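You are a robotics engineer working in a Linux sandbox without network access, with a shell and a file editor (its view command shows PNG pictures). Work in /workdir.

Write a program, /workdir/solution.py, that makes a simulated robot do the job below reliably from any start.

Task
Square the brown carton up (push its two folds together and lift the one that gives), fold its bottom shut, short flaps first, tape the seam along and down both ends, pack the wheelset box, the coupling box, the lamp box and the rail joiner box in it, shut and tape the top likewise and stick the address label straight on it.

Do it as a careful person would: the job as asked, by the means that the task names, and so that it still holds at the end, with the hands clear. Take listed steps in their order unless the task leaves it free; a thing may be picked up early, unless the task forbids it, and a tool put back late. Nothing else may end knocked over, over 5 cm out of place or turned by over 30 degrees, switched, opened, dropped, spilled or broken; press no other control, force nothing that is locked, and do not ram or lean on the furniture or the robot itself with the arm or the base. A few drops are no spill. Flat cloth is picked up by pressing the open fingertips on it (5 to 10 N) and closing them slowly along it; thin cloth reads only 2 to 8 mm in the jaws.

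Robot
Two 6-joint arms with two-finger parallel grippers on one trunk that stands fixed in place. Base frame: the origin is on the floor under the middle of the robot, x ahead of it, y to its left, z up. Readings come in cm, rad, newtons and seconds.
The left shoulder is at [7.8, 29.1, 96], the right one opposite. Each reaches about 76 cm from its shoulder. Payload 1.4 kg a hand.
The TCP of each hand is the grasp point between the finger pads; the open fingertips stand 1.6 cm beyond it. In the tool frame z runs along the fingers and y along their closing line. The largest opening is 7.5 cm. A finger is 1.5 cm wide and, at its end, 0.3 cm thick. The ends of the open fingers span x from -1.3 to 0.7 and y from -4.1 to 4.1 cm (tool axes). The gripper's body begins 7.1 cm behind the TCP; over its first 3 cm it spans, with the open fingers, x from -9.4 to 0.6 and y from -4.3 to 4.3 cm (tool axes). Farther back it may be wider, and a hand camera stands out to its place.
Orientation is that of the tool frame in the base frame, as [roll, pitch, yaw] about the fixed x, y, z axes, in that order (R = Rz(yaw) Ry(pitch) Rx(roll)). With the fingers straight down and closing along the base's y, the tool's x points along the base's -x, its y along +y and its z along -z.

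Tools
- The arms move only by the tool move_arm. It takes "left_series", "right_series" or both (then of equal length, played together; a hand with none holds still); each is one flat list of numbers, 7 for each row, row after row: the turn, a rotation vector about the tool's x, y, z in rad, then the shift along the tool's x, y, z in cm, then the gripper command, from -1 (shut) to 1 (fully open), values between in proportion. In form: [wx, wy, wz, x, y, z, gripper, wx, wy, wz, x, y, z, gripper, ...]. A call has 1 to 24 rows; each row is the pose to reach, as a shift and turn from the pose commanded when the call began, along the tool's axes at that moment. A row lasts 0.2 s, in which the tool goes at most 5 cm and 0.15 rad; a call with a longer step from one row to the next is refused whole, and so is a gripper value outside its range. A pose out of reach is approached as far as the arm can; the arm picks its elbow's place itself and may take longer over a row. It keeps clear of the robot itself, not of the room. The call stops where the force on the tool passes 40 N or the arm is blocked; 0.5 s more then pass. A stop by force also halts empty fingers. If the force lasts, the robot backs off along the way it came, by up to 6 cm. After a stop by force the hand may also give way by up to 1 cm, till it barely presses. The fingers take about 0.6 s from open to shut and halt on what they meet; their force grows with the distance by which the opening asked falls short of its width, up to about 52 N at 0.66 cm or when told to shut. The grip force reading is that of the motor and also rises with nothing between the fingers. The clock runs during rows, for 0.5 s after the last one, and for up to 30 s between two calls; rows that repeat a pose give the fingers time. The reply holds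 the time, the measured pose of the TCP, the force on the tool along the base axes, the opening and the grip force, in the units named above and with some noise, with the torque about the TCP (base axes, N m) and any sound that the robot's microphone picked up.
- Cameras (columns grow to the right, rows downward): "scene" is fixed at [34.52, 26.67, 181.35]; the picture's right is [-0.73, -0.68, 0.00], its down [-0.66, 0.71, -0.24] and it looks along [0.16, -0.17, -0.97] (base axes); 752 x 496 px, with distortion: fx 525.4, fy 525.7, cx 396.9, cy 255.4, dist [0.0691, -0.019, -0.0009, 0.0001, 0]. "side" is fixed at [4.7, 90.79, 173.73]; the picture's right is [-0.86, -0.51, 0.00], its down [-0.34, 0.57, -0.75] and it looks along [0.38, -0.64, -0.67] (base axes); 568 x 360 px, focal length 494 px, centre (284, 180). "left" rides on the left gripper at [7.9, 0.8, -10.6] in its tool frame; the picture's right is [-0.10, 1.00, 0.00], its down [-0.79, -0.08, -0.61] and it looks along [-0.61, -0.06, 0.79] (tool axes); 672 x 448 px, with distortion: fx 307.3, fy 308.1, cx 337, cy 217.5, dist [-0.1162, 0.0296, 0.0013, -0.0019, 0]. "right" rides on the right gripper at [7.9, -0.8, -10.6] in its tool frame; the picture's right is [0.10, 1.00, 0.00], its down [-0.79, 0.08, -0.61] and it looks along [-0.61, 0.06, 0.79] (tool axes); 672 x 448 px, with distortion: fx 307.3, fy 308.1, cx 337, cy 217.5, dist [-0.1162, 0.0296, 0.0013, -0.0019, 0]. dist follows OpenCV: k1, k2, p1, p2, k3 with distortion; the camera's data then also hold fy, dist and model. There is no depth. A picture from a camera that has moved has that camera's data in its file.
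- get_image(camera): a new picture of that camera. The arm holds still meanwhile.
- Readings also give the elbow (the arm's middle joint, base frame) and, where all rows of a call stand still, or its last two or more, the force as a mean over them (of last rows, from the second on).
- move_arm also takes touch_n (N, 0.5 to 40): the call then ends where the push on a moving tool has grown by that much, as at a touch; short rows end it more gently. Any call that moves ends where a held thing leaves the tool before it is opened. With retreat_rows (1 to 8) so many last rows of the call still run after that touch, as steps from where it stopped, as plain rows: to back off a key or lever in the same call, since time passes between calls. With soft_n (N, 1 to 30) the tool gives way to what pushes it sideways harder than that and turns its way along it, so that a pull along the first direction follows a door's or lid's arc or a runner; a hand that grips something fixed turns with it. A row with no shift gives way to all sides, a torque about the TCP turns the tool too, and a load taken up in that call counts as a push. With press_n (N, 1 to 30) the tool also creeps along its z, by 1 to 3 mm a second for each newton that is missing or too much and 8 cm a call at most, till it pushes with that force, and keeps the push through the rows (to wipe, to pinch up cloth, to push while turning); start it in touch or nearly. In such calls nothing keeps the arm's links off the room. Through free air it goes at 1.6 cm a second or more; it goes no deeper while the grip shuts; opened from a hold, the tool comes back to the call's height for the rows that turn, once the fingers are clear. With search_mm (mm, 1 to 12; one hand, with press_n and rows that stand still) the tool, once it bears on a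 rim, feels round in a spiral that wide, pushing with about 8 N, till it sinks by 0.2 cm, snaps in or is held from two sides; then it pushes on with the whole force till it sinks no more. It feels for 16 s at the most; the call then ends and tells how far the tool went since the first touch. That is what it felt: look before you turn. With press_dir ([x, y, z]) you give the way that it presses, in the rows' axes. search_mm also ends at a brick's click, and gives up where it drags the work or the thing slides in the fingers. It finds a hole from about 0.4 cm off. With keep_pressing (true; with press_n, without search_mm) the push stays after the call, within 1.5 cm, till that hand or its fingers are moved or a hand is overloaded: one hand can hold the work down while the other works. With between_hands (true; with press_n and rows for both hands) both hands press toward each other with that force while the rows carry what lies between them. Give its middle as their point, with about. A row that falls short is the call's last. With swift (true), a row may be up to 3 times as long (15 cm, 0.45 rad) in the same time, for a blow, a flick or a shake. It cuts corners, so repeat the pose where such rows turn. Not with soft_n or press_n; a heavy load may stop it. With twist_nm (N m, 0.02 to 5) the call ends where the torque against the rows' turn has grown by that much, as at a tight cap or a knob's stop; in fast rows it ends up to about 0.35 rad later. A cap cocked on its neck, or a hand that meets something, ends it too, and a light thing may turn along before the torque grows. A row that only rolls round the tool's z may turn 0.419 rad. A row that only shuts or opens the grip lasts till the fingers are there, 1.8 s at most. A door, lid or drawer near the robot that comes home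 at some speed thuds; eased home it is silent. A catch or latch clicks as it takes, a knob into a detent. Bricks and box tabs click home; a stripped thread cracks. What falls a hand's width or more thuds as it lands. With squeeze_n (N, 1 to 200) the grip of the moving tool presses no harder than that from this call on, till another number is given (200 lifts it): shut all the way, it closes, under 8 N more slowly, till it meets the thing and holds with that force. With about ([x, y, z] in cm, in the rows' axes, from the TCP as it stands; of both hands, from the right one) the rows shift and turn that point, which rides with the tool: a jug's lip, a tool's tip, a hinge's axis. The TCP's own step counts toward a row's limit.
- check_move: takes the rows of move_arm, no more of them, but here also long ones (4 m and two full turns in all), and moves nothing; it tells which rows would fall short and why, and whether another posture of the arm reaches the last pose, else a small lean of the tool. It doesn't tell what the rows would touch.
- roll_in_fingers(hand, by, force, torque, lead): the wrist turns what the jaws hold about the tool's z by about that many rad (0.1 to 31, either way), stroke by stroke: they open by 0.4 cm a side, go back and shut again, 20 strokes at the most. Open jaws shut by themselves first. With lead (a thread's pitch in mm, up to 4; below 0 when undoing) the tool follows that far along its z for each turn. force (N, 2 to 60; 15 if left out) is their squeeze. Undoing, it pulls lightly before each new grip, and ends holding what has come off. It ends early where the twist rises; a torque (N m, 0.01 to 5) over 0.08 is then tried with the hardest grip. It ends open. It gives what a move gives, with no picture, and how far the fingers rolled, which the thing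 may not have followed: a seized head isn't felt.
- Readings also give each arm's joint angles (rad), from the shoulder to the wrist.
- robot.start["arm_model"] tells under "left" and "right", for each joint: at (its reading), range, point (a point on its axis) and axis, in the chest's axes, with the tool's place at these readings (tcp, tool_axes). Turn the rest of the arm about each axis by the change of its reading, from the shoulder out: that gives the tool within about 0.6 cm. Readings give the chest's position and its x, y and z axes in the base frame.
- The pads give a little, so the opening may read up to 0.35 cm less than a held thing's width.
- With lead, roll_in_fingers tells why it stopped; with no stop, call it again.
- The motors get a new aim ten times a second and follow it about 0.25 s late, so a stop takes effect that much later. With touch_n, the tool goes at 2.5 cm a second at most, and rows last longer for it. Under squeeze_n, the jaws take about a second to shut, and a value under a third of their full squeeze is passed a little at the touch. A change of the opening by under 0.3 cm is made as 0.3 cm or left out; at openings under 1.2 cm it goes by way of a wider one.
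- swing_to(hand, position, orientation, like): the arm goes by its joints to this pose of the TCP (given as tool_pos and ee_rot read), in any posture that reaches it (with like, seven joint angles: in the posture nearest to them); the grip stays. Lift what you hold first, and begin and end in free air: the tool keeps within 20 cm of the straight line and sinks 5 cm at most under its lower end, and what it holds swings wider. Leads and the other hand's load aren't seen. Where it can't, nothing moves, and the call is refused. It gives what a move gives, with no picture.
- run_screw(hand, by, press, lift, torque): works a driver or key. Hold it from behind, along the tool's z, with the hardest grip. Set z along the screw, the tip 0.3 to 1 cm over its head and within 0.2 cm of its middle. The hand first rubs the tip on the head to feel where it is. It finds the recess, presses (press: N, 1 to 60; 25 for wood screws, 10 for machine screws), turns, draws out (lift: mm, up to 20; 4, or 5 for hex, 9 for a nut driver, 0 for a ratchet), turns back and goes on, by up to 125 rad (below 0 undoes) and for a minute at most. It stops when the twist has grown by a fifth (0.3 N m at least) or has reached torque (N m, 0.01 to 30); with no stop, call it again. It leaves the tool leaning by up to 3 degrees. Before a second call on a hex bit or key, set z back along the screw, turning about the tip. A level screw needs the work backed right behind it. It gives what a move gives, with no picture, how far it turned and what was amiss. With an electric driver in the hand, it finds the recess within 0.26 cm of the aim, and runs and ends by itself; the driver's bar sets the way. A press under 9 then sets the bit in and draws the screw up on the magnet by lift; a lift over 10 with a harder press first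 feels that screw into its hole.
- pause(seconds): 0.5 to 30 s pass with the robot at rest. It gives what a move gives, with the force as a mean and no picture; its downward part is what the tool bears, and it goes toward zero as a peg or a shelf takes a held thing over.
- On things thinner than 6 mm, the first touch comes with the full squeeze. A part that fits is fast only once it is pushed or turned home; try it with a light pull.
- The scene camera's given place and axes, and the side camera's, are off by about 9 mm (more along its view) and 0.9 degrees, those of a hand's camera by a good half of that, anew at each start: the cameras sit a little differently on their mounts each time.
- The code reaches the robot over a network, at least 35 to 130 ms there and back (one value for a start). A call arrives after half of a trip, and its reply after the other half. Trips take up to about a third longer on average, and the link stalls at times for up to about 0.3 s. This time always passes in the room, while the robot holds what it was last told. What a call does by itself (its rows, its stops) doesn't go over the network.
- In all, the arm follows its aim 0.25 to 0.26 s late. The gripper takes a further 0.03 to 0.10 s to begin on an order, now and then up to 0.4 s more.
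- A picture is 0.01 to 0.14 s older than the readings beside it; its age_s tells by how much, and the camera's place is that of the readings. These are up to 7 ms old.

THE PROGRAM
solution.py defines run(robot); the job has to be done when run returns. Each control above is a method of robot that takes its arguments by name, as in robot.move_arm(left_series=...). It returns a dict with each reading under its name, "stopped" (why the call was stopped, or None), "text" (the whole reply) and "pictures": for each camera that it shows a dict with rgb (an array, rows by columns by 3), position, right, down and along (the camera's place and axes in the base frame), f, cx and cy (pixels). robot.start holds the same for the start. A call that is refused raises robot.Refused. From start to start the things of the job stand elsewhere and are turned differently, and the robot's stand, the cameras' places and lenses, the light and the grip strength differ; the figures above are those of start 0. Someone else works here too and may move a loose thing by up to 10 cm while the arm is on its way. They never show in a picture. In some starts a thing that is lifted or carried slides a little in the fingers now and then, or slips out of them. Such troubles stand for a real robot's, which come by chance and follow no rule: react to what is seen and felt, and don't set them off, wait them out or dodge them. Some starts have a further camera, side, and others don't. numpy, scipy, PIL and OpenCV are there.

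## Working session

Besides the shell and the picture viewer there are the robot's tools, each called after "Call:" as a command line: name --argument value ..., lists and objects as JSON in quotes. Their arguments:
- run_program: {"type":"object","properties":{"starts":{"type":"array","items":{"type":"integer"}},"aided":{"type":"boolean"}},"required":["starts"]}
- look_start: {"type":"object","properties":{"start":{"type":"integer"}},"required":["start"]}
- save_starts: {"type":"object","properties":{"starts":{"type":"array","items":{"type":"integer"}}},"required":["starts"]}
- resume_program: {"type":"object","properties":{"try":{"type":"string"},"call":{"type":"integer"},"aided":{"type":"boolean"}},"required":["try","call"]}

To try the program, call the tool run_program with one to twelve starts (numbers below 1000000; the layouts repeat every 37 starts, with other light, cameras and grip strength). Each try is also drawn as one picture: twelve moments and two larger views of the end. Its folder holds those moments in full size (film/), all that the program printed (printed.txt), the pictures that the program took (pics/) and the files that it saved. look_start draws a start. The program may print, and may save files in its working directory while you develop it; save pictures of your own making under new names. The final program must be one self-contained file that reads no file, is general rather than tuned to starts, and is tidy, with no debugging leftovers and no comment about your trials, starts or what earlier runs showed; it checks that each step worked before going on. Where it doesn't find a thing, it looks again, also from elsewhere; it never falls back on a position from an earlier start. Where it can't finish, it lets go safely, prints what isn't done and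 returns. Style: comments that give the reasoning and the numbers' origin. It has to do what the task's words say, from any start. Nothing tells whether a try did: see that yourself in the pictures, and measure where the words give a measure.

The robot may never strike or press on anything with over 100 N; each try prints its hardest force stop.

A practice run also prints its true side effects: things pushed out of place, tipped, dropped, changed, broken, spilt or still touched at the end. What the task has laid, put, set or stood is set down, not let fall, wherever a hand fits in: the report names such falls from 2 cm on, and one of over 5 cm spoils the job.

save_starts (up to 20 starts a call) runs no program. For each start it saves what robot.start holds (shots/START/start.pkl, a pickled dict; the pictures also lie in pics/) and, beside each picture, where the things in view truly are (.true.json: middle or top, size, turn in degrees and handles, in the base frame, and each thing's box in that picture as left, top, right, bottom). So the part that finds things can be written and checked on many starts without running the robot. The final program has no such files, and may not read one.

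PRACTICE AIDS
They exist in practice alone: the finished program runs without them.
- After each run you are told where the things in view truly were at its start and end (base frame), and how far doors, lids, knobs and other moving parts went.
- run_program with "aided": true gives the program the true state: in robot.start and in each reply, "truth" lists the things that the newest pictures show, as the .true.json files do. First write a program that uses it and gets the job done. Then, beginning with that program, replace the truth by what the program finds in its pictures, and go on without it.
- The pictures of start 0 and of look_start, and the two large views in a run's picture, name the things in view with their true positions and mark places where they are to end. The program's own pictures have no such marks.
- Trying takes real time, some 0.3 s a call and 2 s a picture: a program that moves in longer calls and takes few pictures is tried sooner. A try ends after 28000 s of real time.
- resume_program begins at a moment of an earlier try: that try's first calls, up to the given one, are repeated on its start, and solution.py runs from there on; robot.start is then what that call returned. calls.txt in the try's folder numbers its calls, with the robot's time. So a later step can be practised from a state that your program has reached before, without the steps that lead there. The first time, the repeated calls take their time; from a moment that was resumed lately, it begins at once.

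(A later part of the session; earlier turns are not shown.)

```bash
cd /workdir; ls; wc -l src/*.py core.py; cat solution.py; cat dev.py; cat tr.py; ls runs | tail -20
```

```text
__pycache__
aik.py
build.py
ck
ckl.py
core.py
crop.py
d0.txt
d1.txt
dev.py
dry0.txt
dry1.txt
e.py
e1.py
ed.py
fake.py
fitk.py
geo.py
gt.pkl
kin.py
last.sh
layouts.pkl
lib.py
model.pkl
mont.py
p1.py
p2.py
p3.py
p4.py
p5.py
pics
plan.py
r1.py
reach1.py
reach2.py
reach3.py
reach4.py
reach5.py
runs
s1.py
s2.py
s3.py
s4.py
s5.py
s6.py
shots
solution.py
solution_dev.py
src
src_083
src_092
src_bak_ctx7
start0
states
steps.py
t1.py
t_ba.py
t_ba2.py
t_ba3.py
t_bar.py
t_body.py
t_body2.py
t_bx.py
t_cal.py
t_cal2.py
t_cal3.py
t_cf.py
t_cf2.py
t_cf3.py
t_cf4.py
t_col.py
t_dbg.py
t_depth.py
t_fetch.py
t_find.py
t_flat.py
t_go.py
t_go2.py
t_go3.py
t_gt.py
t_gt2.py
t_hand.py
t_lab.py
t_lab2.py
t_lay.py
t_map.py
t_mem.py
t_ov.py
t_path.py
t_pk.py
t_pk2.py
t_pose.py
t_pose2.py
t_pose3.py
t_r1.py
t_rect.py
t_rev.py
t_rip.py
t_rip2.py
t_rol.py
t_scan.py
t_sf.py
t_show.py
t_slip.py
t_static.py
t_su.py
t_tab.py
t_w.py
t_x.py
tab.py
tab2.py
tab3.py
tab4.py
tops.py
tr.py
util.py
v
vis.py
x1.py
x2.py
x3.py
x4.py
x5.py
x6.py
x7.py
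x8.py
   144 src/a_base.py
   173 src/b_arm.py
   283 src/c_rig.py
   422 src/d_vision.py
   121 src/e_calib.py
   150 src/e_gun.py
  1365 src/f_job.py
  2658 core.py
  5316 total
import sys; sys.path.insert(0,'/workdir')
import dev
def run(robot): dev.go(robot)
"""Development harness: checkpoints, truth comparison, optional truth override."""
import os, sys, pickle, time, traceback, numpy as np
import core
from core import *
np.set_printoptions(precision=1,suppress=True,linewidth=200)
class Tap:
    "counts calls, keeps the newest truth"
    def __init__(s,robot): s.r=robot; s.start=robot.start; s.n=0; s.T={}; s.fresh={}; s.t=robot.start.get('t',0); s.last=robot.start; s.take(robot.start)
    def take(s,r):
        t=r.get('truth')
        if t is not None:
            things={x['name'].replace('brown carton ',''):x for x in (t.get('things',[]) if isinstance(t,dict) else t)}
            s.T.update(things); s.fresh=things
        if 'left_tool_pos' in r: s.last=r; s.t=r['t']
    def __getattr__(s,k):
        f=getattr(s.r,k)
        if k=='Refused': return f
        def call(**kw):
            r=f(**kw); s.n+=1; s.take(r)
            if k=='get_image': s.pic=r['pictures'][kw['camera']]
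            else:
                odd=[l[:110] for l in r['text'].split('\n') if not l.startswith(('t:','left_','right_','chest','heard: rip','heard: snap','stops so far')) and 'joints allow' not in l and l.strip()]
                if odd: print('   !!',s.n,odd)
            return r
        return call
def true_carton(T,like):
    "Carton from the listed parts, in the attitude of `like`"
    ang=lambda n:T[n]['now'] if n in T else None
    th=next((T[n]['now'] for n in('left wall','right wall') if n in T),None)
    if th is None: th=180-T['back wall']['now'] if 'back wall' in T else 90
    u,v,w=Y,Z,X; d=-u*cos(th)+v*sin(th); P=[];W=[]
    mids={'front':-d*MID_X,'back':d*MID_X,'left':u*MID_Y,'right':-u*MID_Y}
    for k,m in mids.items():
        n='brown carton' if k=='front' else k+' wall'
        if n in T: P.append(m); W.append(T[n]['centre'])
        for e,sg in(('bottom',-1),('top',1)):
            n=f'{k} {e} flap'
            if n in T: P.append(m+w*sg*(4.6 if k in('front','back') else 4.25)); W.append(T[n]['pivot'])
    if len(P)<3: return None
    P,W=np.array(P),np.array(W,float); R=Rotation.align_vectors(W-W.mean(0),P-P.mean(0))[0].as_matrix(); c=W.mean(0)-R@P.mean(0)
    yaw=bearing(R@u)-90; Q=rz(yaw); own=Q@ry(-90) if like.lying else Q
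    e='top' if like.foot_shut else 'bottom'; sg=1 if e=='top' else -1
    tilt=np.degrees(np.arccos(np.clip((R@w*sg)@own[:,2],-1,1))); bk=(R@v)@own[:,0]>0
    f=lambda k,old:T.get(f'{k} {e} flap',{'now':np.nan})['now']
    return Carton(Place(c,yaw),like.lying,like.foot_shut,(th-90)*(1 if bk else -1),f('front' if bk else 'back',like.near),f('back' if bk else 'front',like.far),f('left',like.left),f('right',like.right)),tilt
def brief(c): return '%s %.0f s%.0f n%.0f f%.0f l%.0f r%.0f'%(c.place.p,c.place.yaw,*c[3:8])
TRUE={'board':'spares board','label':'address label','gun':'red tape gun','flat carton':'brown carton'}
class Dev(Job):
    override=False; verbose=True
    def look(s,camera='scene'):
        v=super().look(camera); r=s.robot
        pickle.dump(dict(n=r.n,camera=camera,picture=r.pic,truth=r.fresh,covers=v.covers,eye=v.eye,axes=v.axes,errors=s.errors,joints={h.name:h.joints for h in s.rig.hands},carton=s.carton,places=dict(s.places),stage=getattr(s,'stage',''),by=traceback.extract_stack()[-2].name,
                         hands={h.name:(h.tip,h.R,h.width) for h in s.rig.hands}),open('look_%03d.pkl'%r.n,'wb'))
        return v
    def calibrate(s,scene):
        super().calibrate(scene); T=s.robot.T; E=[]
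        for k,p in s.places.items():
            t=T.get(TRUE.get(k,k))
            if t: E.append((p.p-(t['handles'][0] if k=='gun' else t['centre']))[:2])
        print('   calibrated: things off',np.mean(E,0),'sd',np.std(E,0),'zeros',*[np.degrees(s.errors[h][:6]).round().astype(int) for h in('left','right')])
    def gun_offset(s):
        r=super().gun_offset(); print('    gun offset',r[0].round(2).tolist(),'%.2f'%r[1]); return r
    def see_label(s,seat,up=0):
        r=super().see_label(seat,up); t=s.robot.fresh.get('address label')
        print('## label',s.robot.n,r and (seat.local(r.p)[:2],round(r.yaw-seat.yaw,1)),'true',t and (seat.local(vec(*t['centre'])),round(float(fold_angle(t['yaw']-seat.yaw,90)),1),t['tilt'])); return r
    def draw_box(s,name,ease):
        p=s.places[name]; super().draw_box(name,ease); print('## drew',s.robot.n,name,p.p[:2],round(p.yaw),'->',s.places[name].p[:2],round(s.places[name].yaw),'ease %.1f'%ease(s.places[name]))
    def drag_gun(s,gun): r=super().drag_gun(gun); print('## drag',s.robot.n,r); return r
    def topple_gun(s,gun): r=super().topple_gun(gun); print('## topple',s.robot.n,r); return r
    def hold_gun(s,grip):
        if traceback.extract_stack()[-2].name=='carry_gun': print('## carry',s.robot.n,'grip',grip.p,grip.R[:,2],'width',s.left.width)
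        super().hold_gun(grip)
    def clear_hands(s): print('   snag at call',s.robot.n); super().clear_hands()
    def note(s,name,place):
        super().note(name,place); t=s.robot.fresh.get(TRUE.get(name,name))
        if t and s.verbose and traceback.extract_stack()[-2].name=='spot':
            p=t['handles'][0] if name=='gun' else t['centre']; print('   ',name,place.p[:2],round(place.yaw),'err',(place.p-p)[:2])
    def see_carton(s,*unknown):
        like=s.carton
        try: super().see_carton(*unknown); like=s.carton
        except Snag as e:
            if not s.override: raise
            print('   VISION',e)
        t=true_carton(s.robot.fresh,like)
        if t:
            print('   ',s.robot.n,'true',brief(t[0]),'tilt %.0f'%t[1],'| err',(s.carton.place.p-t[0].place.p)[:2],'%.0f'%(s.carton.place.yaw-t[0].place.yaw),*['%s%+.0f'%(k[0],getattr(s.carton,k)-getattr(t[0],k)) for k in unknown])
            if s.override:
                if t[1]>12: raise Snag('wrong attitude')
                if s.carton.place.differs(t[0].grounded().place,.8,3): s.note_carton(s.carton._replace(place=t[0].place))
                s.note_carton(s.carton._replace(**{k:getattr(t[0],k) for k in unknown if np.isfinite(getattr(t[0],k))}))
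LOG=[]
def _send(rig,goals,_orig=Rig.send,**kw):
    h0=Counter(rig.heard)
    try: return _orig(rig,goals,**kw)
    finally:
        tap=rig.robot
        if isinstance(tap,Tap):
            by=[f for f in traceback.extract_stack()[:-1] if f.name not in('move','go','shift','grip','follow','fold','stroke','squeeze','settle')]
            rec=dict(n=tap.n,by=f'{by[-1].name}:{by[-1].lineno}',heard=dict(rig.heard-h0),T=dict(tap.fresh),t=tap.t,carton=getattr(rig,'job',None) and rig.job.carton,
                hands={h.name[0]:dict(goal=goals[h][-1] if h in goals else None,p=h.p,R=h.R,tip=h.tip,cmd=h.command,w=h.width,F=vec(*tap.last[h.name+'_ft_force'])) for h in rig.hands})
            with open('trace.pkl','ab') as f: pickle.dump(rec,f)
Rig.send=_send
def key(r): return np.r_[r['t']*.2,r['left_tool_pos'],r['right_tool_pos']]
class Log:
    "everything goes to log.txt; only snags reach the tool's reply"
    def __init__(s): s.f=open('log.txt','w'); s.out=sys.stdout; s.line=''; s.stage=''
    def write(s,t):
        s.f.write(t); s.f.flush(); s.line+=t
        while '\n' in s.line:
            l,s.line=s.line.split('\n',1)
            if l.startswith('['): s.stage=l.split(']')[0]+']'
            if l.startswith(('Once','FAILED','end','While','##')): s.out.write(s.stage+' '+l.replace('Once more, since ','').replace('np.float64','').replace('array','')[:220]+'\n')
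    def flush(s): pass
def go(robot,*a,**k):
    sys.stdout=log=Log()
    try: go_(robot,*a,**k)
    finally: sys.stdout=log.out
def go_(robot,cls=Dev,until=None,first=None):
    tap=Tap(robot); job=cls(tap); k0=0; t0=time.time()
    if robot.start['t']>0:
        f=min(os.listdir('/workdir/ck'),key=lambda f:length(vec(*map(float,f[:-4].split('_')))-key(robot.start))-1e-10*(os.path.getmtime('/workdir/ck/'+f)-1.79e9))
        k0,tap.n,d=pickle.load(open('/workdir/ck/'+f,'rb')); d['robot']=d['rig'].robot=tap; job.__dict__.update(d)
    job.rig.job=job; JOB[:]=[job]
    for h in job.rig.hands:
        if not hasattr(h,'holds'): h.take(None,(),None)
    for k,(name,step) in enumerate(job.steps()):
        if k<k0: continue
        if k==until: break
        if k>k0:
            job.rig.pause(.5); job.rig.robot=job.rig.job=None; d={a:b for a,b in job.__dict__.items() if a!='robot'}
            pickle.dump((k,tap.n,d),open('/workdir/ck/'+'_'.join('%.2f'%x for x in key(tap.last))+'.pkl','wb')); job.rig.robot=tap; job.rig.job=job
        print(f'[{k}] call {tap.n} t{tap.t:.0f} {name}'); job.stage=name
        try: job.attempt(step) if hasattr(job,'attempt') else step()
        except Exception as e:
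            print('FAILED at call',tap.n,repr(e),[f'{f.name}:{f.lineno}' for f in traceback.extract_tb(e.__traceback__)[1:]])
            if hasattr(job,'give_up'): job.give_up()
            traceback.print_exc(file=sys.stdout); job.look(); job.look('left'); job.look('right')
            t=job.carton and true_carton(tap.T,job.carton)
            if t: print('true',brief(t[0]),t[1])
            break
    print('end call',tap.n,'t',tap.t,'real %.0f s'%(time.time()-t0))
def att(g): return '%s ypr %s'%(g.at(GUN_MIDDLE),Rotation.from_matrix(g.R).as_euler('ZYX',degrees=True).round().astype(int))
def _gun_note(f):
    def g(views,*a,**k):
        r=f(views,*a,**k)
        fr=[x for x in traceback.extract_stack() if x.name in('fetch_gun','carry_gun')]
        if fr and traceback.extract_stack()[-2].name!='find_gun' and r[0] is not None:
            from t_rect import true_gun
            T=JOB[0].robot.fresh.get('red tape gun') or JOB[0].robot.T.get('red tape gun'); t=Pose(*true_gun(T))
            print('## %s %d: ev %.0f'%(f.__name__,JOB[0].robot.n,r[1]),att(r[0]),'| true',att(t),'off %.1f cm %.0f deg'%(length(t.at(GUN_MIDDLE)-r[0].at(GUN_MIDDLE)),np.degrees(length(rotvec(t.R.T@r[0].R)))))
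        return r
    return g
JOB=[]
core.find_gun=_gun_note(core.find_gun)
"tr.py FIRST LAST [run] : the trace of a try; positions in the frame of the carton as the program believed it"
import sys,glob,pickle; from dev import *
d=sorted(glob.glob('runs/'+(sys.argv[3] if len(sys.argv)>3 else '')+'*'))[-1]; a,b=int(sys.argv[1]),int(sys.argv[2]); f=open(d+'/trace.pkl','rb')
fm=lambda v,k=1:'('+','.join('%.*f'%(k,x) for x in v)+')'
while True:
    try: r=pickle.load(f)
    except EOFError: break
    if not a<=r['n']<=b: continue
    c=r['carton']; P=c.place if c else Place(NOTHING,0); out=[]
    for k,h in r['hands'].items():
        g=h['goal']
        if g is not None: out.append(f"{k.upper()}{fm(P.local(h['p']))} e{fm((h['p']-g.p)@P.R)} r{fm(np.degrees(rotvec(h['R']@g.R.T))@P.R,0)} F{fm(h['F']@P.R,0)}"+(' w%.2f'%h['w'] if h['w']>.1 else ''))
    t=true_carton(r['T'],c or Carton(P,True,False))
    if t: t,tilt=t; out.append('| '+fm(P.local(t.place.p))+' y%.0f s%.0f n%.0f f%.0f l%.0f r%.0f'%(t.place.yaw-P.yaw,*t[3:8])+(' tilt%.0f'%tilt if tilt>1.5 else ''))
    print(r['n'],r['by'],*out,*[f'{k}{v}' for k,v in r['heard'].items()])
087_start4
088_start4
089_start15
090_start17
091_start18
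092_start17
093_start38
093_start42
094_start0
094_start11
094_start2
094_start23
094_start26
094_start27
094_start3
094_start32
094_start33
094_start36
094_start4
094_start9
```

```bash
cd /workdir; cat src/a_base.py src/b_arm.py
```

```text
"""Makes up the brown carton, packs the four boxes in it, tapes it and labels it.

Lengths are in cm, forces in N and angles in degrees unless they are joint angles (rad).
"""
import copy
import re
from collections import Counter, namedtuple
from functools import partial
from itertools import permutations, product

import cv2
import numpy as np
from scipy.spatial.transform import Rotation

X, Y, Z = np.eye(3)
LEVEL = np.eye(3)

# ---------------------------------------------------------------------------------------
# The things of the job, as measured on the bench
# ---------------------------------------------------------------------------------------

BENCH = 80.0                  # height of the bench top

# The carton's own axes: x across it, y along the seam, z toward the open end.
HALF_X, HALF_Y = 7.25, 10.5   # half the inside; the walls' creases lie on their inner faces
CARD = 0.35                   # thickness of the card
MID_X, MID_Y = HALF_X + CARD / 2, HALF_Y + CARD / 2   # the flaps hinge in the card's middle
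END = HALF_Y + CARD           # from the middle to the outside of an end wall
LONG_HINGE = 4.6              # from the middle of the walls to the long flaps' creases
SHORT_HINGE = 4.25            # the short flaps' creases lie one card lower
FLAP = 7.25                   # from crease to free edge
SHUT = LONG_HINGE + CARD / 2  # from the middle to the outside of a shut end
OPEN = LONG_HINGE + FLAP      # from the middle to the edges of an open end
TAPE = 4.8                    # width of the tape

BOXES = {                     # in the order of packing: colour, then length, width, height
    "wheelset box": ("blue", (7.0, 4.0, 3.4)),
    "coupling box": ("red", (6.2, 4.2, 2.4)),
    "lamp box": ("green", (7.2, 3.6, 2.8)),
    "rail joiner box": ("yellow", (5.2, 3.6, 2.6)),
}
BOARD = (42.0, 19.0, 1.4)     # carries the boxes and the label feeder
LABEL = (11.4, 7.6)
LABEL_Z = 88.9                # it lies on top of its feeder...
OVERHANG = 2.4                # ...and one end stands out by this much


class Snag(Exception):
    """A step did not go as it should."""


# ---------------------------------------------------------------------------------------
# Small geometry
# ---------------------------------------------------------------------------------------

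def vec(*values):
    return np.array(values, float)


def turn(rotvec):
    return Rotation.from_rotvec(rotvec).as_matrix()


def rotvec(R):
    return Rotation.from_matrix(R).as_rotvec()


def rx(angle):
    return turn(X * np.radians(angle))


def ry(angle):
    return turn(Y * np.radians(angle))


def rz(angle):
    return turn(Z * np.radians(angle))


def sin(angle):
    return np.sin(np.radians(angle))


def cos(angle):
    return np.cos(np.radians(angle))


def length(v):
    return np.linalg.norm(v, axis=-1)


def bearing(v):
    return np.degrees(np.arctan2(v[1], v[0]))


def fold_angle(angle, period=360):
    """The same direction, within half a period of zero."""
    return (angle + period / 2) % period - period / 2


def blend(R0, R1, share):
    return R0 @ turn(rotvec(R0.T @ R1) * np.clip(share, 0, 1))


def aim(azimuth, tilt, roll=0):
    """Fingers tilted from straight down toward an azimuth. Unrolled, the camera is below."""
    return rz(azimuth) @ ry(-tilt) @ rz(roll) @ np.diag([-1.0, 1.0, -1.0])


class Place(namedtuple("Place", "p yaw")):
    """Where a thing stands and how it is turned about the vertical."""

    @property
    def R(self):
        return rz(self.yaw)

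    def at(self, x, y, z):
        return self.p + self.R @ vec(x, y, z)

    def local(self, point):
        return (point - self.p) @ self.R

    def differs(self, other, distance, angle):
        return length(self.p - other.p) > distance or abs(self.yaw - other.yaw) > angle


Block = namedtuple("Block", "p R half")   # a cuboid: middle, axes, half its size


def block(place, middle, size):
    return Block(place.at(*middle), place.R, vec(*size) / 2)


def in_blocks(points, blocks):
    """The points in the axes of each block, as (..., block, 3), and the blocks' half sizes."""
    middles, axes, halves = (np.array(part) for part in zip(*blocks))
    return np.einsum("...bi,bij->...bj", points[..., None, :] - middles, axes), halves


def distances(points, blocks):
    """From each point to each block; below zero inside."""
    local, halves = in_blocks(points, blocks)
    beyond = np.abs(local) - halves
    return length(np.maximum(beyond, 0)) + np.minimum(beyond.max(-1), 0)


# ---------------------------------------------------------------------------------------
# The arm: joints, give, bulk and routes. A hand's pose is that of its fingertips.
# ---------------------------------------------------------------------------------------

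TIP = 1.6   # from the TCP to the fingertips

# From robot.start["arm_model"]: a turret, three joints in its plane, a sideways joint, a roll.
TURRET = vec(6, 30, 96)
SHOULDER_OFFSET, UPPER_ARM, ELBOW_OFFSET, FOREARM, WRIST_LINK = 2.0, 26.4, 6.0, 24.5, 7.4
WRIST_TO_TIP = vec(4.4, 0, 16.63 + TIP)
LOWEST = vec(-2.583, -1.536, 0.035, -1.536, 0.035, -2.059)
HIGHEST = vec(3.019, 2.059, 3.054, 1.536, 3.107, 2.059)
HOME = vec(0, 0.473, 1.62, 1.052, 1.571, 0)
# N cm per rad, from how far each joint reads off its command under a known push.
STIFFNESS = vec(25000, 25000, 25000, 1150, 1150, 1100)
# About how many cm the hand moves for a rad of each joint.
LEVERS = vec(45, 45, 35, 24, 18, 10)
LINK_RADIUS = 4.2


class Arm:
    """Side is +1 for left. The errors are each joint's true angle when it reads nought, and
    then how far the TCP is from its reading at the home posture, which is next to nothing."""

    def __init__(self, side, errors=np.zeros(9)):
        self.side, self.zero, self.turret = side, errors[:6], TURRET * (1, side, 1)
        tips, axes, _ = self.forward(np.array([HOME - self.zero, HOME]))
        read, true = tips - TIP * axes[..., 2]
        self.turret = self.turret + read - true + errors[6:]

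    def forward(self, joints):
        """Fingertips, tool axes and points along the forearm and wrist."""
        q = np.moveaxis(joints + self.zero, -1, 0)[..., None]
        out = X * np.cos(q[0]) - Y * np.sin(q[0])
        sideways = X * np.sin(q[0]) + Y * np.cos(q[0])

        def link(from_upright):
            return out * np.sin(from_upright) + Z * np.cos(from_upright)

        forearm, last = q[1] + q[2], q[1] + q[2] + q[3]
        elbow = (self.turret + SHOULDER_OFFSET * out + UPPER_ARM * link(q[1])
                 + ELBOW_OFFSET * link(forearm - np.pi / 2))
        bend = elbow + FOREARM * link(forearm)
        wrist = bend + WRIST_LINK * link(last)
        z = link(last) * np.sin(q[4]) - sideways * np.cos(q[4])
        unrolled = link(last + np.pi / 2)
        x = unrolled * np.cos(q[5]) - np.cross(z, unrolled) * np.sin(q[5])
        R = np.stack([x, np.cross(z, x), z], -1)
        # The last two points stand for the motor that sticks out on the back of the wrist.
        links = [elbow + (bend - elbow) * share for share in (0, 0.25, 0.5, 0.75, 1)]
        links += [wrist, wrist - 5.5 * unrolled, (bend + wrist) / 2 - 5 * unrolled]
        return wrist + R @ WRIST_TO_TIP, R, np.stack(links, -2)

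    def inverse(self, tip, R):
        """Joint angles for a pose, and how many rad of room are left (below zero: out of reach)."""
        x, z = R[..., 0], R[..., 2]
        wrist = tip - R @ WRIST_TO_TIP - self.turret
        azimuth = np.arctan2(wrist[..., 1], wrist[..., 0])
        c, s = np.cos(azimuth), np.sin(azimuth)
        last = np.arctan2(z[..., 0] * c + z[..., 1] * s, z[..., 2])
        sideways = np.arccos(np.clip(z[..., 0] * s - z[..., 1] * c, -1, 1))
        out = np.hypot(wrist[..., 0], wrist[..., 1]) - SHOULDER_OFFSET - WRIST_LINK * np.sin(last)
        up = wrist[..., 2] - WRIST_LINK * np.cos(last)
        span, lower = np.hypot(out, up), np.hypot(ELBOW_OFFSET, FOREARM)
        bend = np.arccos(np.clip((span**2 - UPPER_ARM**2 - lower**2) / (2 * UPPER_ARM * lower), -1, 1))
        shoulder = np.arctan2(out, up) - np.arctan2(lower * np.sin(bend), UPPER_ARM + lower * np.cos(bend))
        elbow = bend + np.arctan2(ELBOW_OFFSET, FOREARM)
        unrolled = np.stack([np.cos(last) * c, np.cos(last) * s, -np.sin(last)], -1)
        roll = np.arctan2((np.cross(x, unrolled) * z).sum(-1), (x * unrolled).sum(-1))
        pitch = fold_angle(last - shoulder - elbow, 2 * np.pi)
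        joints = np.stack([-azimuth, shoulder, elbow, pitch, sideways, roll], -1) - self.zero
        room = np.minimum(joints - LOWEST, HIGHEST - joints).min(-1)
        # The arm is stretched at 51.6 cm; the last centimetre is of no use.
        return joints, np.minimum(room, (50.5 - span) * 0.08)

    def brace(self, joints, loads):
        """The angles to command so that the soft joints, bent by the loads, come to the
        given ones. A load is a point in the tool's axes and the force that acts on it."""
        tips, axes, _ = self.forward(np.vstack([joints, joints + 1e-4 * np.eye(6)]))
        work = sum((tips + axes @ point) @ force for point, force in loads)
        return joints - (work[1:] - work[0]) / 1e-4 / STIFFNESS

    def carry(self, view, joints, mount):
        """A view of the hand's camera, put where this arm and the error of its mount have it."""
        (read_tip, read_R, _), (tip, R, _) = Arm(self.side).forward(joints), self.forward(joints)
        eye = tip + R @ ((view.eye - read_tip) @ read_R + mount[:3])
        return view.moved(np.append(eye - view.eye, rotvec(R @ turn(mount[3:]) @ read_R.T)))

    def bulk(self, joints, gap, cargo=()):
        """The arm as balls: their middles and radii. Cargo is rows of x, y, z, radius."""
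        tip, R, links = self.forward(joints)
        balls = np.vstack([np.pad(hand_points(gap), ((0, 0), (0, 1))), np.reshape(cargo, (-1, 4))])
        middles = tip[..., None, :] + np.einsum("...ij,kj->...ki", R, balls[:, :3])
        return (np.concatenate([middles, links], -2),
                np.append(balls[:, 3], [LINK_RADIUS] * links.shape[-2]))


def hand_points(gap):
    """Points on the outside of a hand that is open by gap, in its axes."""
    points = []
    for back in (0, 1.5, 3, 5, 7, 8.6):
        # A finger is a plate: one edge straight, one slanted, thicker toward its root.
        thick, slanted = 0.3 + 0.22 * back, -1.3 - 0.94 * back
        for x, y in ((0.7, thick), ((0.7 + slanted) / 2, thick), (slanted, 0.3 * thick)):
            points += [(x, gap / 2 + y, -back), (x, -gap / 2 - y, -back)]
    points += [(x, y, z) for x in (0.6, -4.4, -9.4) for y in (-4.3, 0, 4.3) for z in (-8.7, -11.7)]
    points += [(x, y, z) for x in (7, 10.5) for y in (-2.3, 2.3) for z in (-11.3, -15)]   # camera
    points += [(3, 0, -13), (5, 0, -13)]                                                  # its stalk
    points += [(-4.4 + 3.3 * cos(a), 3.3 * sin(a), z) for a in range(0, 360, 60)          # motor
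               for z in (-15, -19, -22)]
    return np.array(points)


def air_between(balls, others):
    """The least gap between two lots of balls; the first may be given for many postures."""
    (middles, radii), (other_middles, other_radii) = balls, others
    return (length(middles[..., None, :] - other_middles) - radii[:, None] - other_radii).min((-2, -1))


def find_route(start, goal, shape, blocks, other, margin):
    """Joint postures from start to goal that keep shape(joints) a margin from the blocks and
    the other arm's balls, or None. Two trees of free moves grow till they meet."""
    def clearances(joints):
        middles, radii = shape(joints)
        to_blocks = (distances(middles, blocks) - radii[:, None]).min(1)
        return np.column_stack([to_blocks, air_between((middles, radii), other) - 1.5]), middles

    end_gaps, end_middles = clearances(np.array([start, goal]))

    def walk(a, b):
        """The free part of the move from a to b, and whether that is all of it."""
        count = int(np.abs((b - a) * LEVERS).sum() / 2) + 1
        joints = a + (b - a) * np.arange(1, count + 1)[:, None] / count
        gaps, middles = clearances(joints)
        # Near an end that is closer to something than the margin, the need starts from
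        # what that end has and grows with the distance from it.
        away = length(middles[:, None] - end_middles).max(-1)
        free = (gaps >= np.minimum(margin, (end_gaps - 0.25 + margin * away[..., None] / 12).min(1))).all(1)
        return joints[:count if free.all() else free.argmin()], free.all()

    def grow(tree, target):
        branch = min(tree, key=lambda b: np.abs((b[-1] - target) * LEVERS).sum())
        joints, arrived = walk(branch[-1], target)
        if len(joints):
            branch = branch + [joints[-1]]
            tree.append(branch)
        return branch, arrived

    if walk(start, goal)[1]:
        return [start, goal]
    chance = np.random.default_rng(0)
    # Stay in front of the trunk, with the elbow up.
    low = np.min([start, goal, np.maximum(LOWEST + 0.06, (-1.3, -0.8, 0, -2, 0, -3))], 0)
    high = np.max([start, goal, np.minimum(HIGHEST - 0.06, (1.3, 1.5, 2.6, 2, 4, 3))], 0)
    trees = [[start]], [[goal]]
    for attempt in range(400):
        mine, theirs = trees[attempt % 2], trees[1 - attempt % 2]
        stride = chance.normal(size=6) * chance.choice([3, 8]) / LEVERS
        near, _ = grow(mine, np.clip(mine[chance.integers(len(mine))][-1] + stride, low, high))
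        far, met = grow(theirs, near[-1])
        if met:
            break
    else:
        return None
    route = (near + far[-2::-1])[::-1 if attempt % 2 else 1]
    for _ in range(40):   # cut the detours
        i, j = sorted(chance.integers(len(route) - 1, size=2))
        a, b = (route[k] + (route[k + 1] - route[k]) * chance.random() for k in (i, j))
        if i < j and walk(a, b)[1]:
            route = route[:i + 1] + [a, b] + route[j + 1:]
    return route
```

```bash
cd /workdir; cat src/c_rig.py
```

```text
# ---------------------------------------------------------------------------------------
# Moving the hands
# ---------------------------------------------------------------------------------------

WIDE = 7.5          # the largest opening
NOTHING = vec(0, 0, 0)

# A waypoint: where the hand's working point is to be, the tool's axes, the force that the
# point is to exert there, and the opening (None leaves it as it is).
Goal = namedtuple("Goal", "p R push gap", defaults=(NOTHING, None))


class Hand:
    def __init__(self, name, side):
        self.name, self.side = name, side
        self.arm = Arm(side)      # as it truly is, once it has been calibrated
        self.nominal = Arm(side)  # as the robot takes it to be
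        self.gap = WIDE           # the opening last asked for
        self.point = NOTHING      # the working point, in the tool's axes from the fingertips
        self.source = None        # where it took a box from
        self.take(None, (), None)

    def take(self, name, cargo, refuge, weight=(NOTHING, NOTHING)):
        """Cargo is the thing as balls; the refuge a goal where it is out of the way."""
        self.holds, self.cargo, self.refuge, self.weight = name, cargo, refuge, weight

    def let_go(self):
        self.take(None, (), None)
        self.work_with(NOTHING)

    def read(self, reply):
        R = Rotation.from_euler("xyz", reply[self.name + "_ee_rot"]).as_matrix()
        self.reading = vec(*reply[self.name + "_tool_pos"]) + TIP * R[:, 2], R
        self.joints = self.nominal.inverse(*self.reading)[0]
        self.tip, self.R = self.arm.forward(self.joints)[:2]
        self.width = reply[self.name + "_gripper_width"]

    def correct(self, errors):
        self.arm = Arm(self.side, errors)
        self.tip, self.R = self.arm.forward(self.joints)[:2]
        self.goal = Goal(self.p, self.R)

    @property
    def p(self):
        """Where the working point is, by the readings."""
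        return self.tip + self.R @ self.point

    def restart(self):
        """The robot takes the measured pose as its new command after a stop."""
        self.command = self.reading
        self.goal = Goal(self.p, self.R)

    def recover_command(self):
        """A hand that was bearing on something springs away after a stop, so its reading
        was not its command. In free air the two agree, but for some millimetres."""
        p, R = self.command_for(Goal(self.p, self.R))
        if length(p - self.command[0]) > 0.6 or length(rotvec(R.T @ self.command[1])) > 0.035:
            self.command, self.goal = (p, R), Goal(self.p, self.R)

    def joints_for(self, goal):
        return self.arm.inverse(goal.p - goal.R @ self.point, goal.R)

    def work_with(self, point):
        self.goal = self.goal._replace(p=self.goal.p + self.goal.R @ (point - self.point))
        self.point = point

    def command_for(self, goal):
        joints, room = self.joints_for(goal)
        if room < -0.15:
            raise Snag(f"the {self.name} hand can't reach {goal.p.round()}")
        return self.nominal.forward(self.arm.brace(joints, [self.weight, (self.point, -goal.push)]))[:2]

    def bulk(self, joints, gap=None):
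        return self.arm.bulk(joints, self.gap if gap is None else gap, self.cargo)

    def eases(self, goals, blocks, cargo=()):
        """For a table of goals: 1 where the arm has 8 degrees of room in its joints and 1.5 cm
        of air; less as it gets tight, below 0 where it doesn't work."""
        joints, room = self.joints_for(goals)
        ease = np.minimum(np.degrees(room) / 8, 1)
        for some in np.array_split(np.flatnonzero(ease > -1), len(ease) // 500 + 1):
            middles, radii = self.arm.bulk(joints[some], goals.gap, cargo)
            ease[some] = np.minimum(ease[some], (distances(middles, blocks) - radii[:, None]).min((1, 2)) / 1.5)
        return ease

    def covers(self):
        """Blocks that stand for this arm where it may hide something from a camera."""
        links = self.arm.forward(self.joints)[2]
        upper = np.linspace(self.arm.turret, links[0], 5)
        parts = [((-4.4, 0, -11), (5.5, 5.5, 3)), ((-4.4, 0, -18), (3.6, 3.6, 4)),
                 ((5.5, 0, -13.2), (5.2, 2, 2))]
        for y in (-self.width / 2 - 0.5, self.width / 2 + 0.5):
            parts += [((-1.5, y, -1.5), (2.5, 0.7, 1.7)), ((-3.5, y, -5.5), (4.5, 1.5, 2.5))]
        return ([Block(self.tip + self.R @ middle, self.R, vec(*half)) for middle, half in parts]
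                + [Block(p, LEVEL, vec(3.8, 3.8, 3.8)) for p in (*links, *upper)])


class Rig:
    """The two arms, and what they have to keep clear of."""

    def __init__(self, robot):
        self.robot = robot
        self.left, self.right = self.hands = Hand("left", 1), Hand("right", -1)
        self.obstacles = {}
        self.heard = Counter()
        self.read(robot.start)
        for hand in self.hands:
            hand.restart()

    def read(self, reply):
        for hand in self.hands:
            hand.read(reply)
        for sounds in re.findall(r"heard: (.*)", reply["text"]):
            self.heard.update(re.findall(r"\w+", sounds))

    def other(self, hand):
        return self.right if hand is self.left else self.left

    def blocks(self, without=()):
        return [b for name, group in self.obstacles.items() if name not in without for b in group]

    def pause(self, seconds):
        self.read(self.robot.pause(seconds=seconds))

    def send(self, goals, **options):
        """Plays one row for each goal."""
        rows = {hand: [] for hand in goals}
        last = {hand: hand.command for hand in goals}
        for step in zip(*goals.values()):
            ahead = {hand: hand.command_for(goal) for hand, goal in zip(goals, step)}
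            # Bracing can lengthen a row beyond the 5 cm and 0.15 rad allowed.
            parts = max(int(max(length(ahead[h][0] - last[h][0]) / 4.6,
                                length(rotvec(last[h][1].T @ ahead[h][1])) / 0.145)) + 1 for h in goals)
            for hand, goal in zip(goals, step):
                (p0, R0), (p1, R1) = last[hand], ahead[hand]
                rows[hand] += [(p0 + (p1 - p0) * share, blend(R0, R1, share), goal)
                               for share in np.arange(1, parts + 1) / parts]
            last = ahead
        for first in range(0, len(next(iter(rows.values()))), 24):
            series = {}
            for hand in goals:
                p0, R0 = hand.command
                series[hand.name + "_series"] = [
                    float(number) for p, R, goal in rows[hand][first:first + 24]
                    for number in (*rotvec(R0.T @ R), *((p - TIP * R[:, 2] - p0) @ R0 + TIP * Z),
                                   np.clip(2 * goal.gap / WIDE - 1, -1, 1))]
            reply = self.robot.move_arm(**series, **options)
            self.read(reply)
            for hand in goals:
                p, R, hand.goal = rows[hand][first:first + 24][-1]
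                hand.command, hand.gap = (p, R), hand.goal.gap
            if reply["stopped"]:
                for hand in self.hands:
                    hand.restart()
                raise Snag("a move was stopped: " + reply["stopped"][:60])
            short = [hand for hand in goals if re.search(
                rf"^{hand.name}.*(out of reach|would meet)", reply["text"], re.MULTILINE)]
            for hand in short:
                hand.restart()
            if short:
                raise Snag(f"the {short[0].name} hand fell short of its pose")

    def move(self, paths, step=1.5, **options):
        """Takes the hands together through their goals, along straight lines of step cm a row."""
        goals = {hand: [hand.goal._replace(gap=hand.gap)] for hand in paths}
        for targets in zip(*paths.values()):
            starts = [goals[hand][-1] for hand in paths]
            # The force changes by 3 N a row at the most, so that it doesn't come as a blow.
            count = max(int(max(length(b.p - a.p) / step, length(b.push - a.push) / 3,
                                length(rotvec(a.R.T @ b.R)) / min(0.08 * step, 0.13))) + 1
                        for a, b in zip(starts, targets))
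            for hand, a, b in zip(paths, starts, targets):
                gap = a.gap if b.gap is None else b.gap
                goals[hand] += [Goal(a.p + (b.p - a.p) * share, blend(a.R, b.R, share),
                                     a.push + (b.push - a.push) * share, a.gap + (gap - a.gap) * share)
                                for share in np.arange(1, count + 1) / count]
        self.send({hand: rows[1:] for hand, rows in goals.items()}, **options)

    def go(self, hand, *goals, **options):
        self.move({hand: goals}, **options)

    def shift(self, hand, *offsets, **options):
        """Moves the hand by these offsets from its last goal, and lets its push go."""
        p, R = hand.goal[:2]
        self.go(hand, *[Goal(p + offset, R) for offset in offsets], **options)

    def grip(self, hand, gap, **options):
        self.send({hand: [hand.goal._replace(gap=gap)] * 3}, **options)

    def settle(self, hand, goal, within=0.1):
        """Goes to a goal in free air and takes out what the joints' friction leaves over."""
        self.go(hand, goal, step=1)
        for _ in range(2):
            if length(goal.p - hand.p) > within:
                self.go(hand, goal._replace(p=hand.goal.p + 0.8 * (goal.p - hand.p)))

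    def feel(self, goals, before=1.0, beyond=2.0, stride=0.4):
        """Edges the hands along their pushes till they meet something near their goals, and
        leaves them bearing on it. Gives how much farther off it was, averaged over the hands.

        The force reading is swamped by friction, but a hand that stops following is plain.
        """
        ways = {hand: goal.push / length(goal.push) for hand, goal in goals.items()}

        def at(depth):
            return {hand: [goal._replace(p=goal.p + ways[hand] * depth, push=NOTHING)]
                    for hand, goal in goals.items()}

        def reached():
            return np.mean([(hand.p - goal.p) @ ways[hand] for hand, goal in goals.items()])

        # The run-up turns the joints' friction the way it will act from here on.
        self.move({hand: far + at(-before)[hand] for hand, far in at(-before - 1).items()}, step=0.8)
        last = reached()
        lag = np.clip(-before - last, 0, 0.4)
        for depth in np.arange(stride - before, beyond, stride):
            self.move(at(depth))
            if reached() - last < 0.45 * stride:
                offset = reached() + lag
                self.move({hand: [goal._replace(p=goal.p + ways[hand] * offset)]
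                           for hand, goal in goals.items()})
                return offset
            last = reached()
        raise Snag("nothing was felt where it should be")

    def travel(self, goals):
        """Takes the hands to their goals, one after the other, clear of everything known."""
        if not self.try_travel(goals):
            raise Snag("there is no way for " + " and ".join(
                f"the {hand.name} hand to {goal.p.round()}" for hand, goal in goals.items()))

    def try_travel(self, goals):
        # 2.5 cm cover the arm's errors and cut corners with ease, 1.2 cm will just do.
        for margin, order in product((2.5, 1.2), permutations(goals)):
            routes = self.routes({hand: goals[hand] for hand in order}, margin)
            if routes:
                for hand, rows in routes.items():
                    self.send({hand: rows})
                return True
        return False

    def routes(self, goals, margin):
        postures = {hand: hand.joints for hand in self.hands}
        routes = {}
        for hand, goal in goals.items():
            gap = hand.gap if goal.gap is None else goal.gap
            end, room = hand.joints_for(goal)
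            if room < -0.04:
                return None
            other = self.other(hand).bulk(postures[self.other(hand)])
            # The robot itself stops an arm that comes within 1 cm of the other one.
            route = air_between(hand.arm.bulk(end, gap), other) > 1 and find_route(
                postures[hand], end, partial(hand.bulk, gap=max(gap, hand.width)), self.blocks(), other, margin)
            if not route:
                return None
            postures[hand] = end
            # Rows as long as a row may be, evenly spaced along the route.
            joints = np.vstack([np.linspace(a, b, 40) for a, b in zip(route, route[1:])])
            tips, axes, _ = hand.arm.forward(joints)
            turns = length(rotvec(np.swapaxes(axes[:-1], 1, 2) @ axes[1:]))
            way = np.cumsum([0, *np.maximum(length(np.diff(tips, axis=0)) / 4, turns / 0.13) + 1e-9])
            marks = np.linspace(0, way[-1], int(way[-1]) + 2)[1:]
            tips, axes, _ = hand.arm.forward(np.column_stack([np.interp(marks, way, q) for q in joints.T]))
            routes[hand] = [Goal(tip + R @ hand.point, R, NOTHING, gap) for tip, R in zip(tips, axes)]
        return routes

    def ease(self, hand, goals, without=()):
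        """How easy the hardest of these goals is. The bench is left to the goals themselves."""
        table = Goal(np.array([g.p for g in goals]), np.array([g.R for g in goals]),
                     gap=hand.gap if goals[0].gap is None else goals[0].gap)
        return hand.eases(table, self.blocks(("bench", *without)), hand.cargo).min()

    def choose(self, hand, styles, goals_of, without=(), enough=1):
        """The first style of doing something that is easy enough for the arm, or else the easiest."""
        best = None, -np.inf
        for style in styles:
            ease = self.ease(hand, goals_of(style), without)
            if ease >= enough:
                return style
            best = max(best, (style, ease), key=lambda pair: pair[1])
        return best[0]
```

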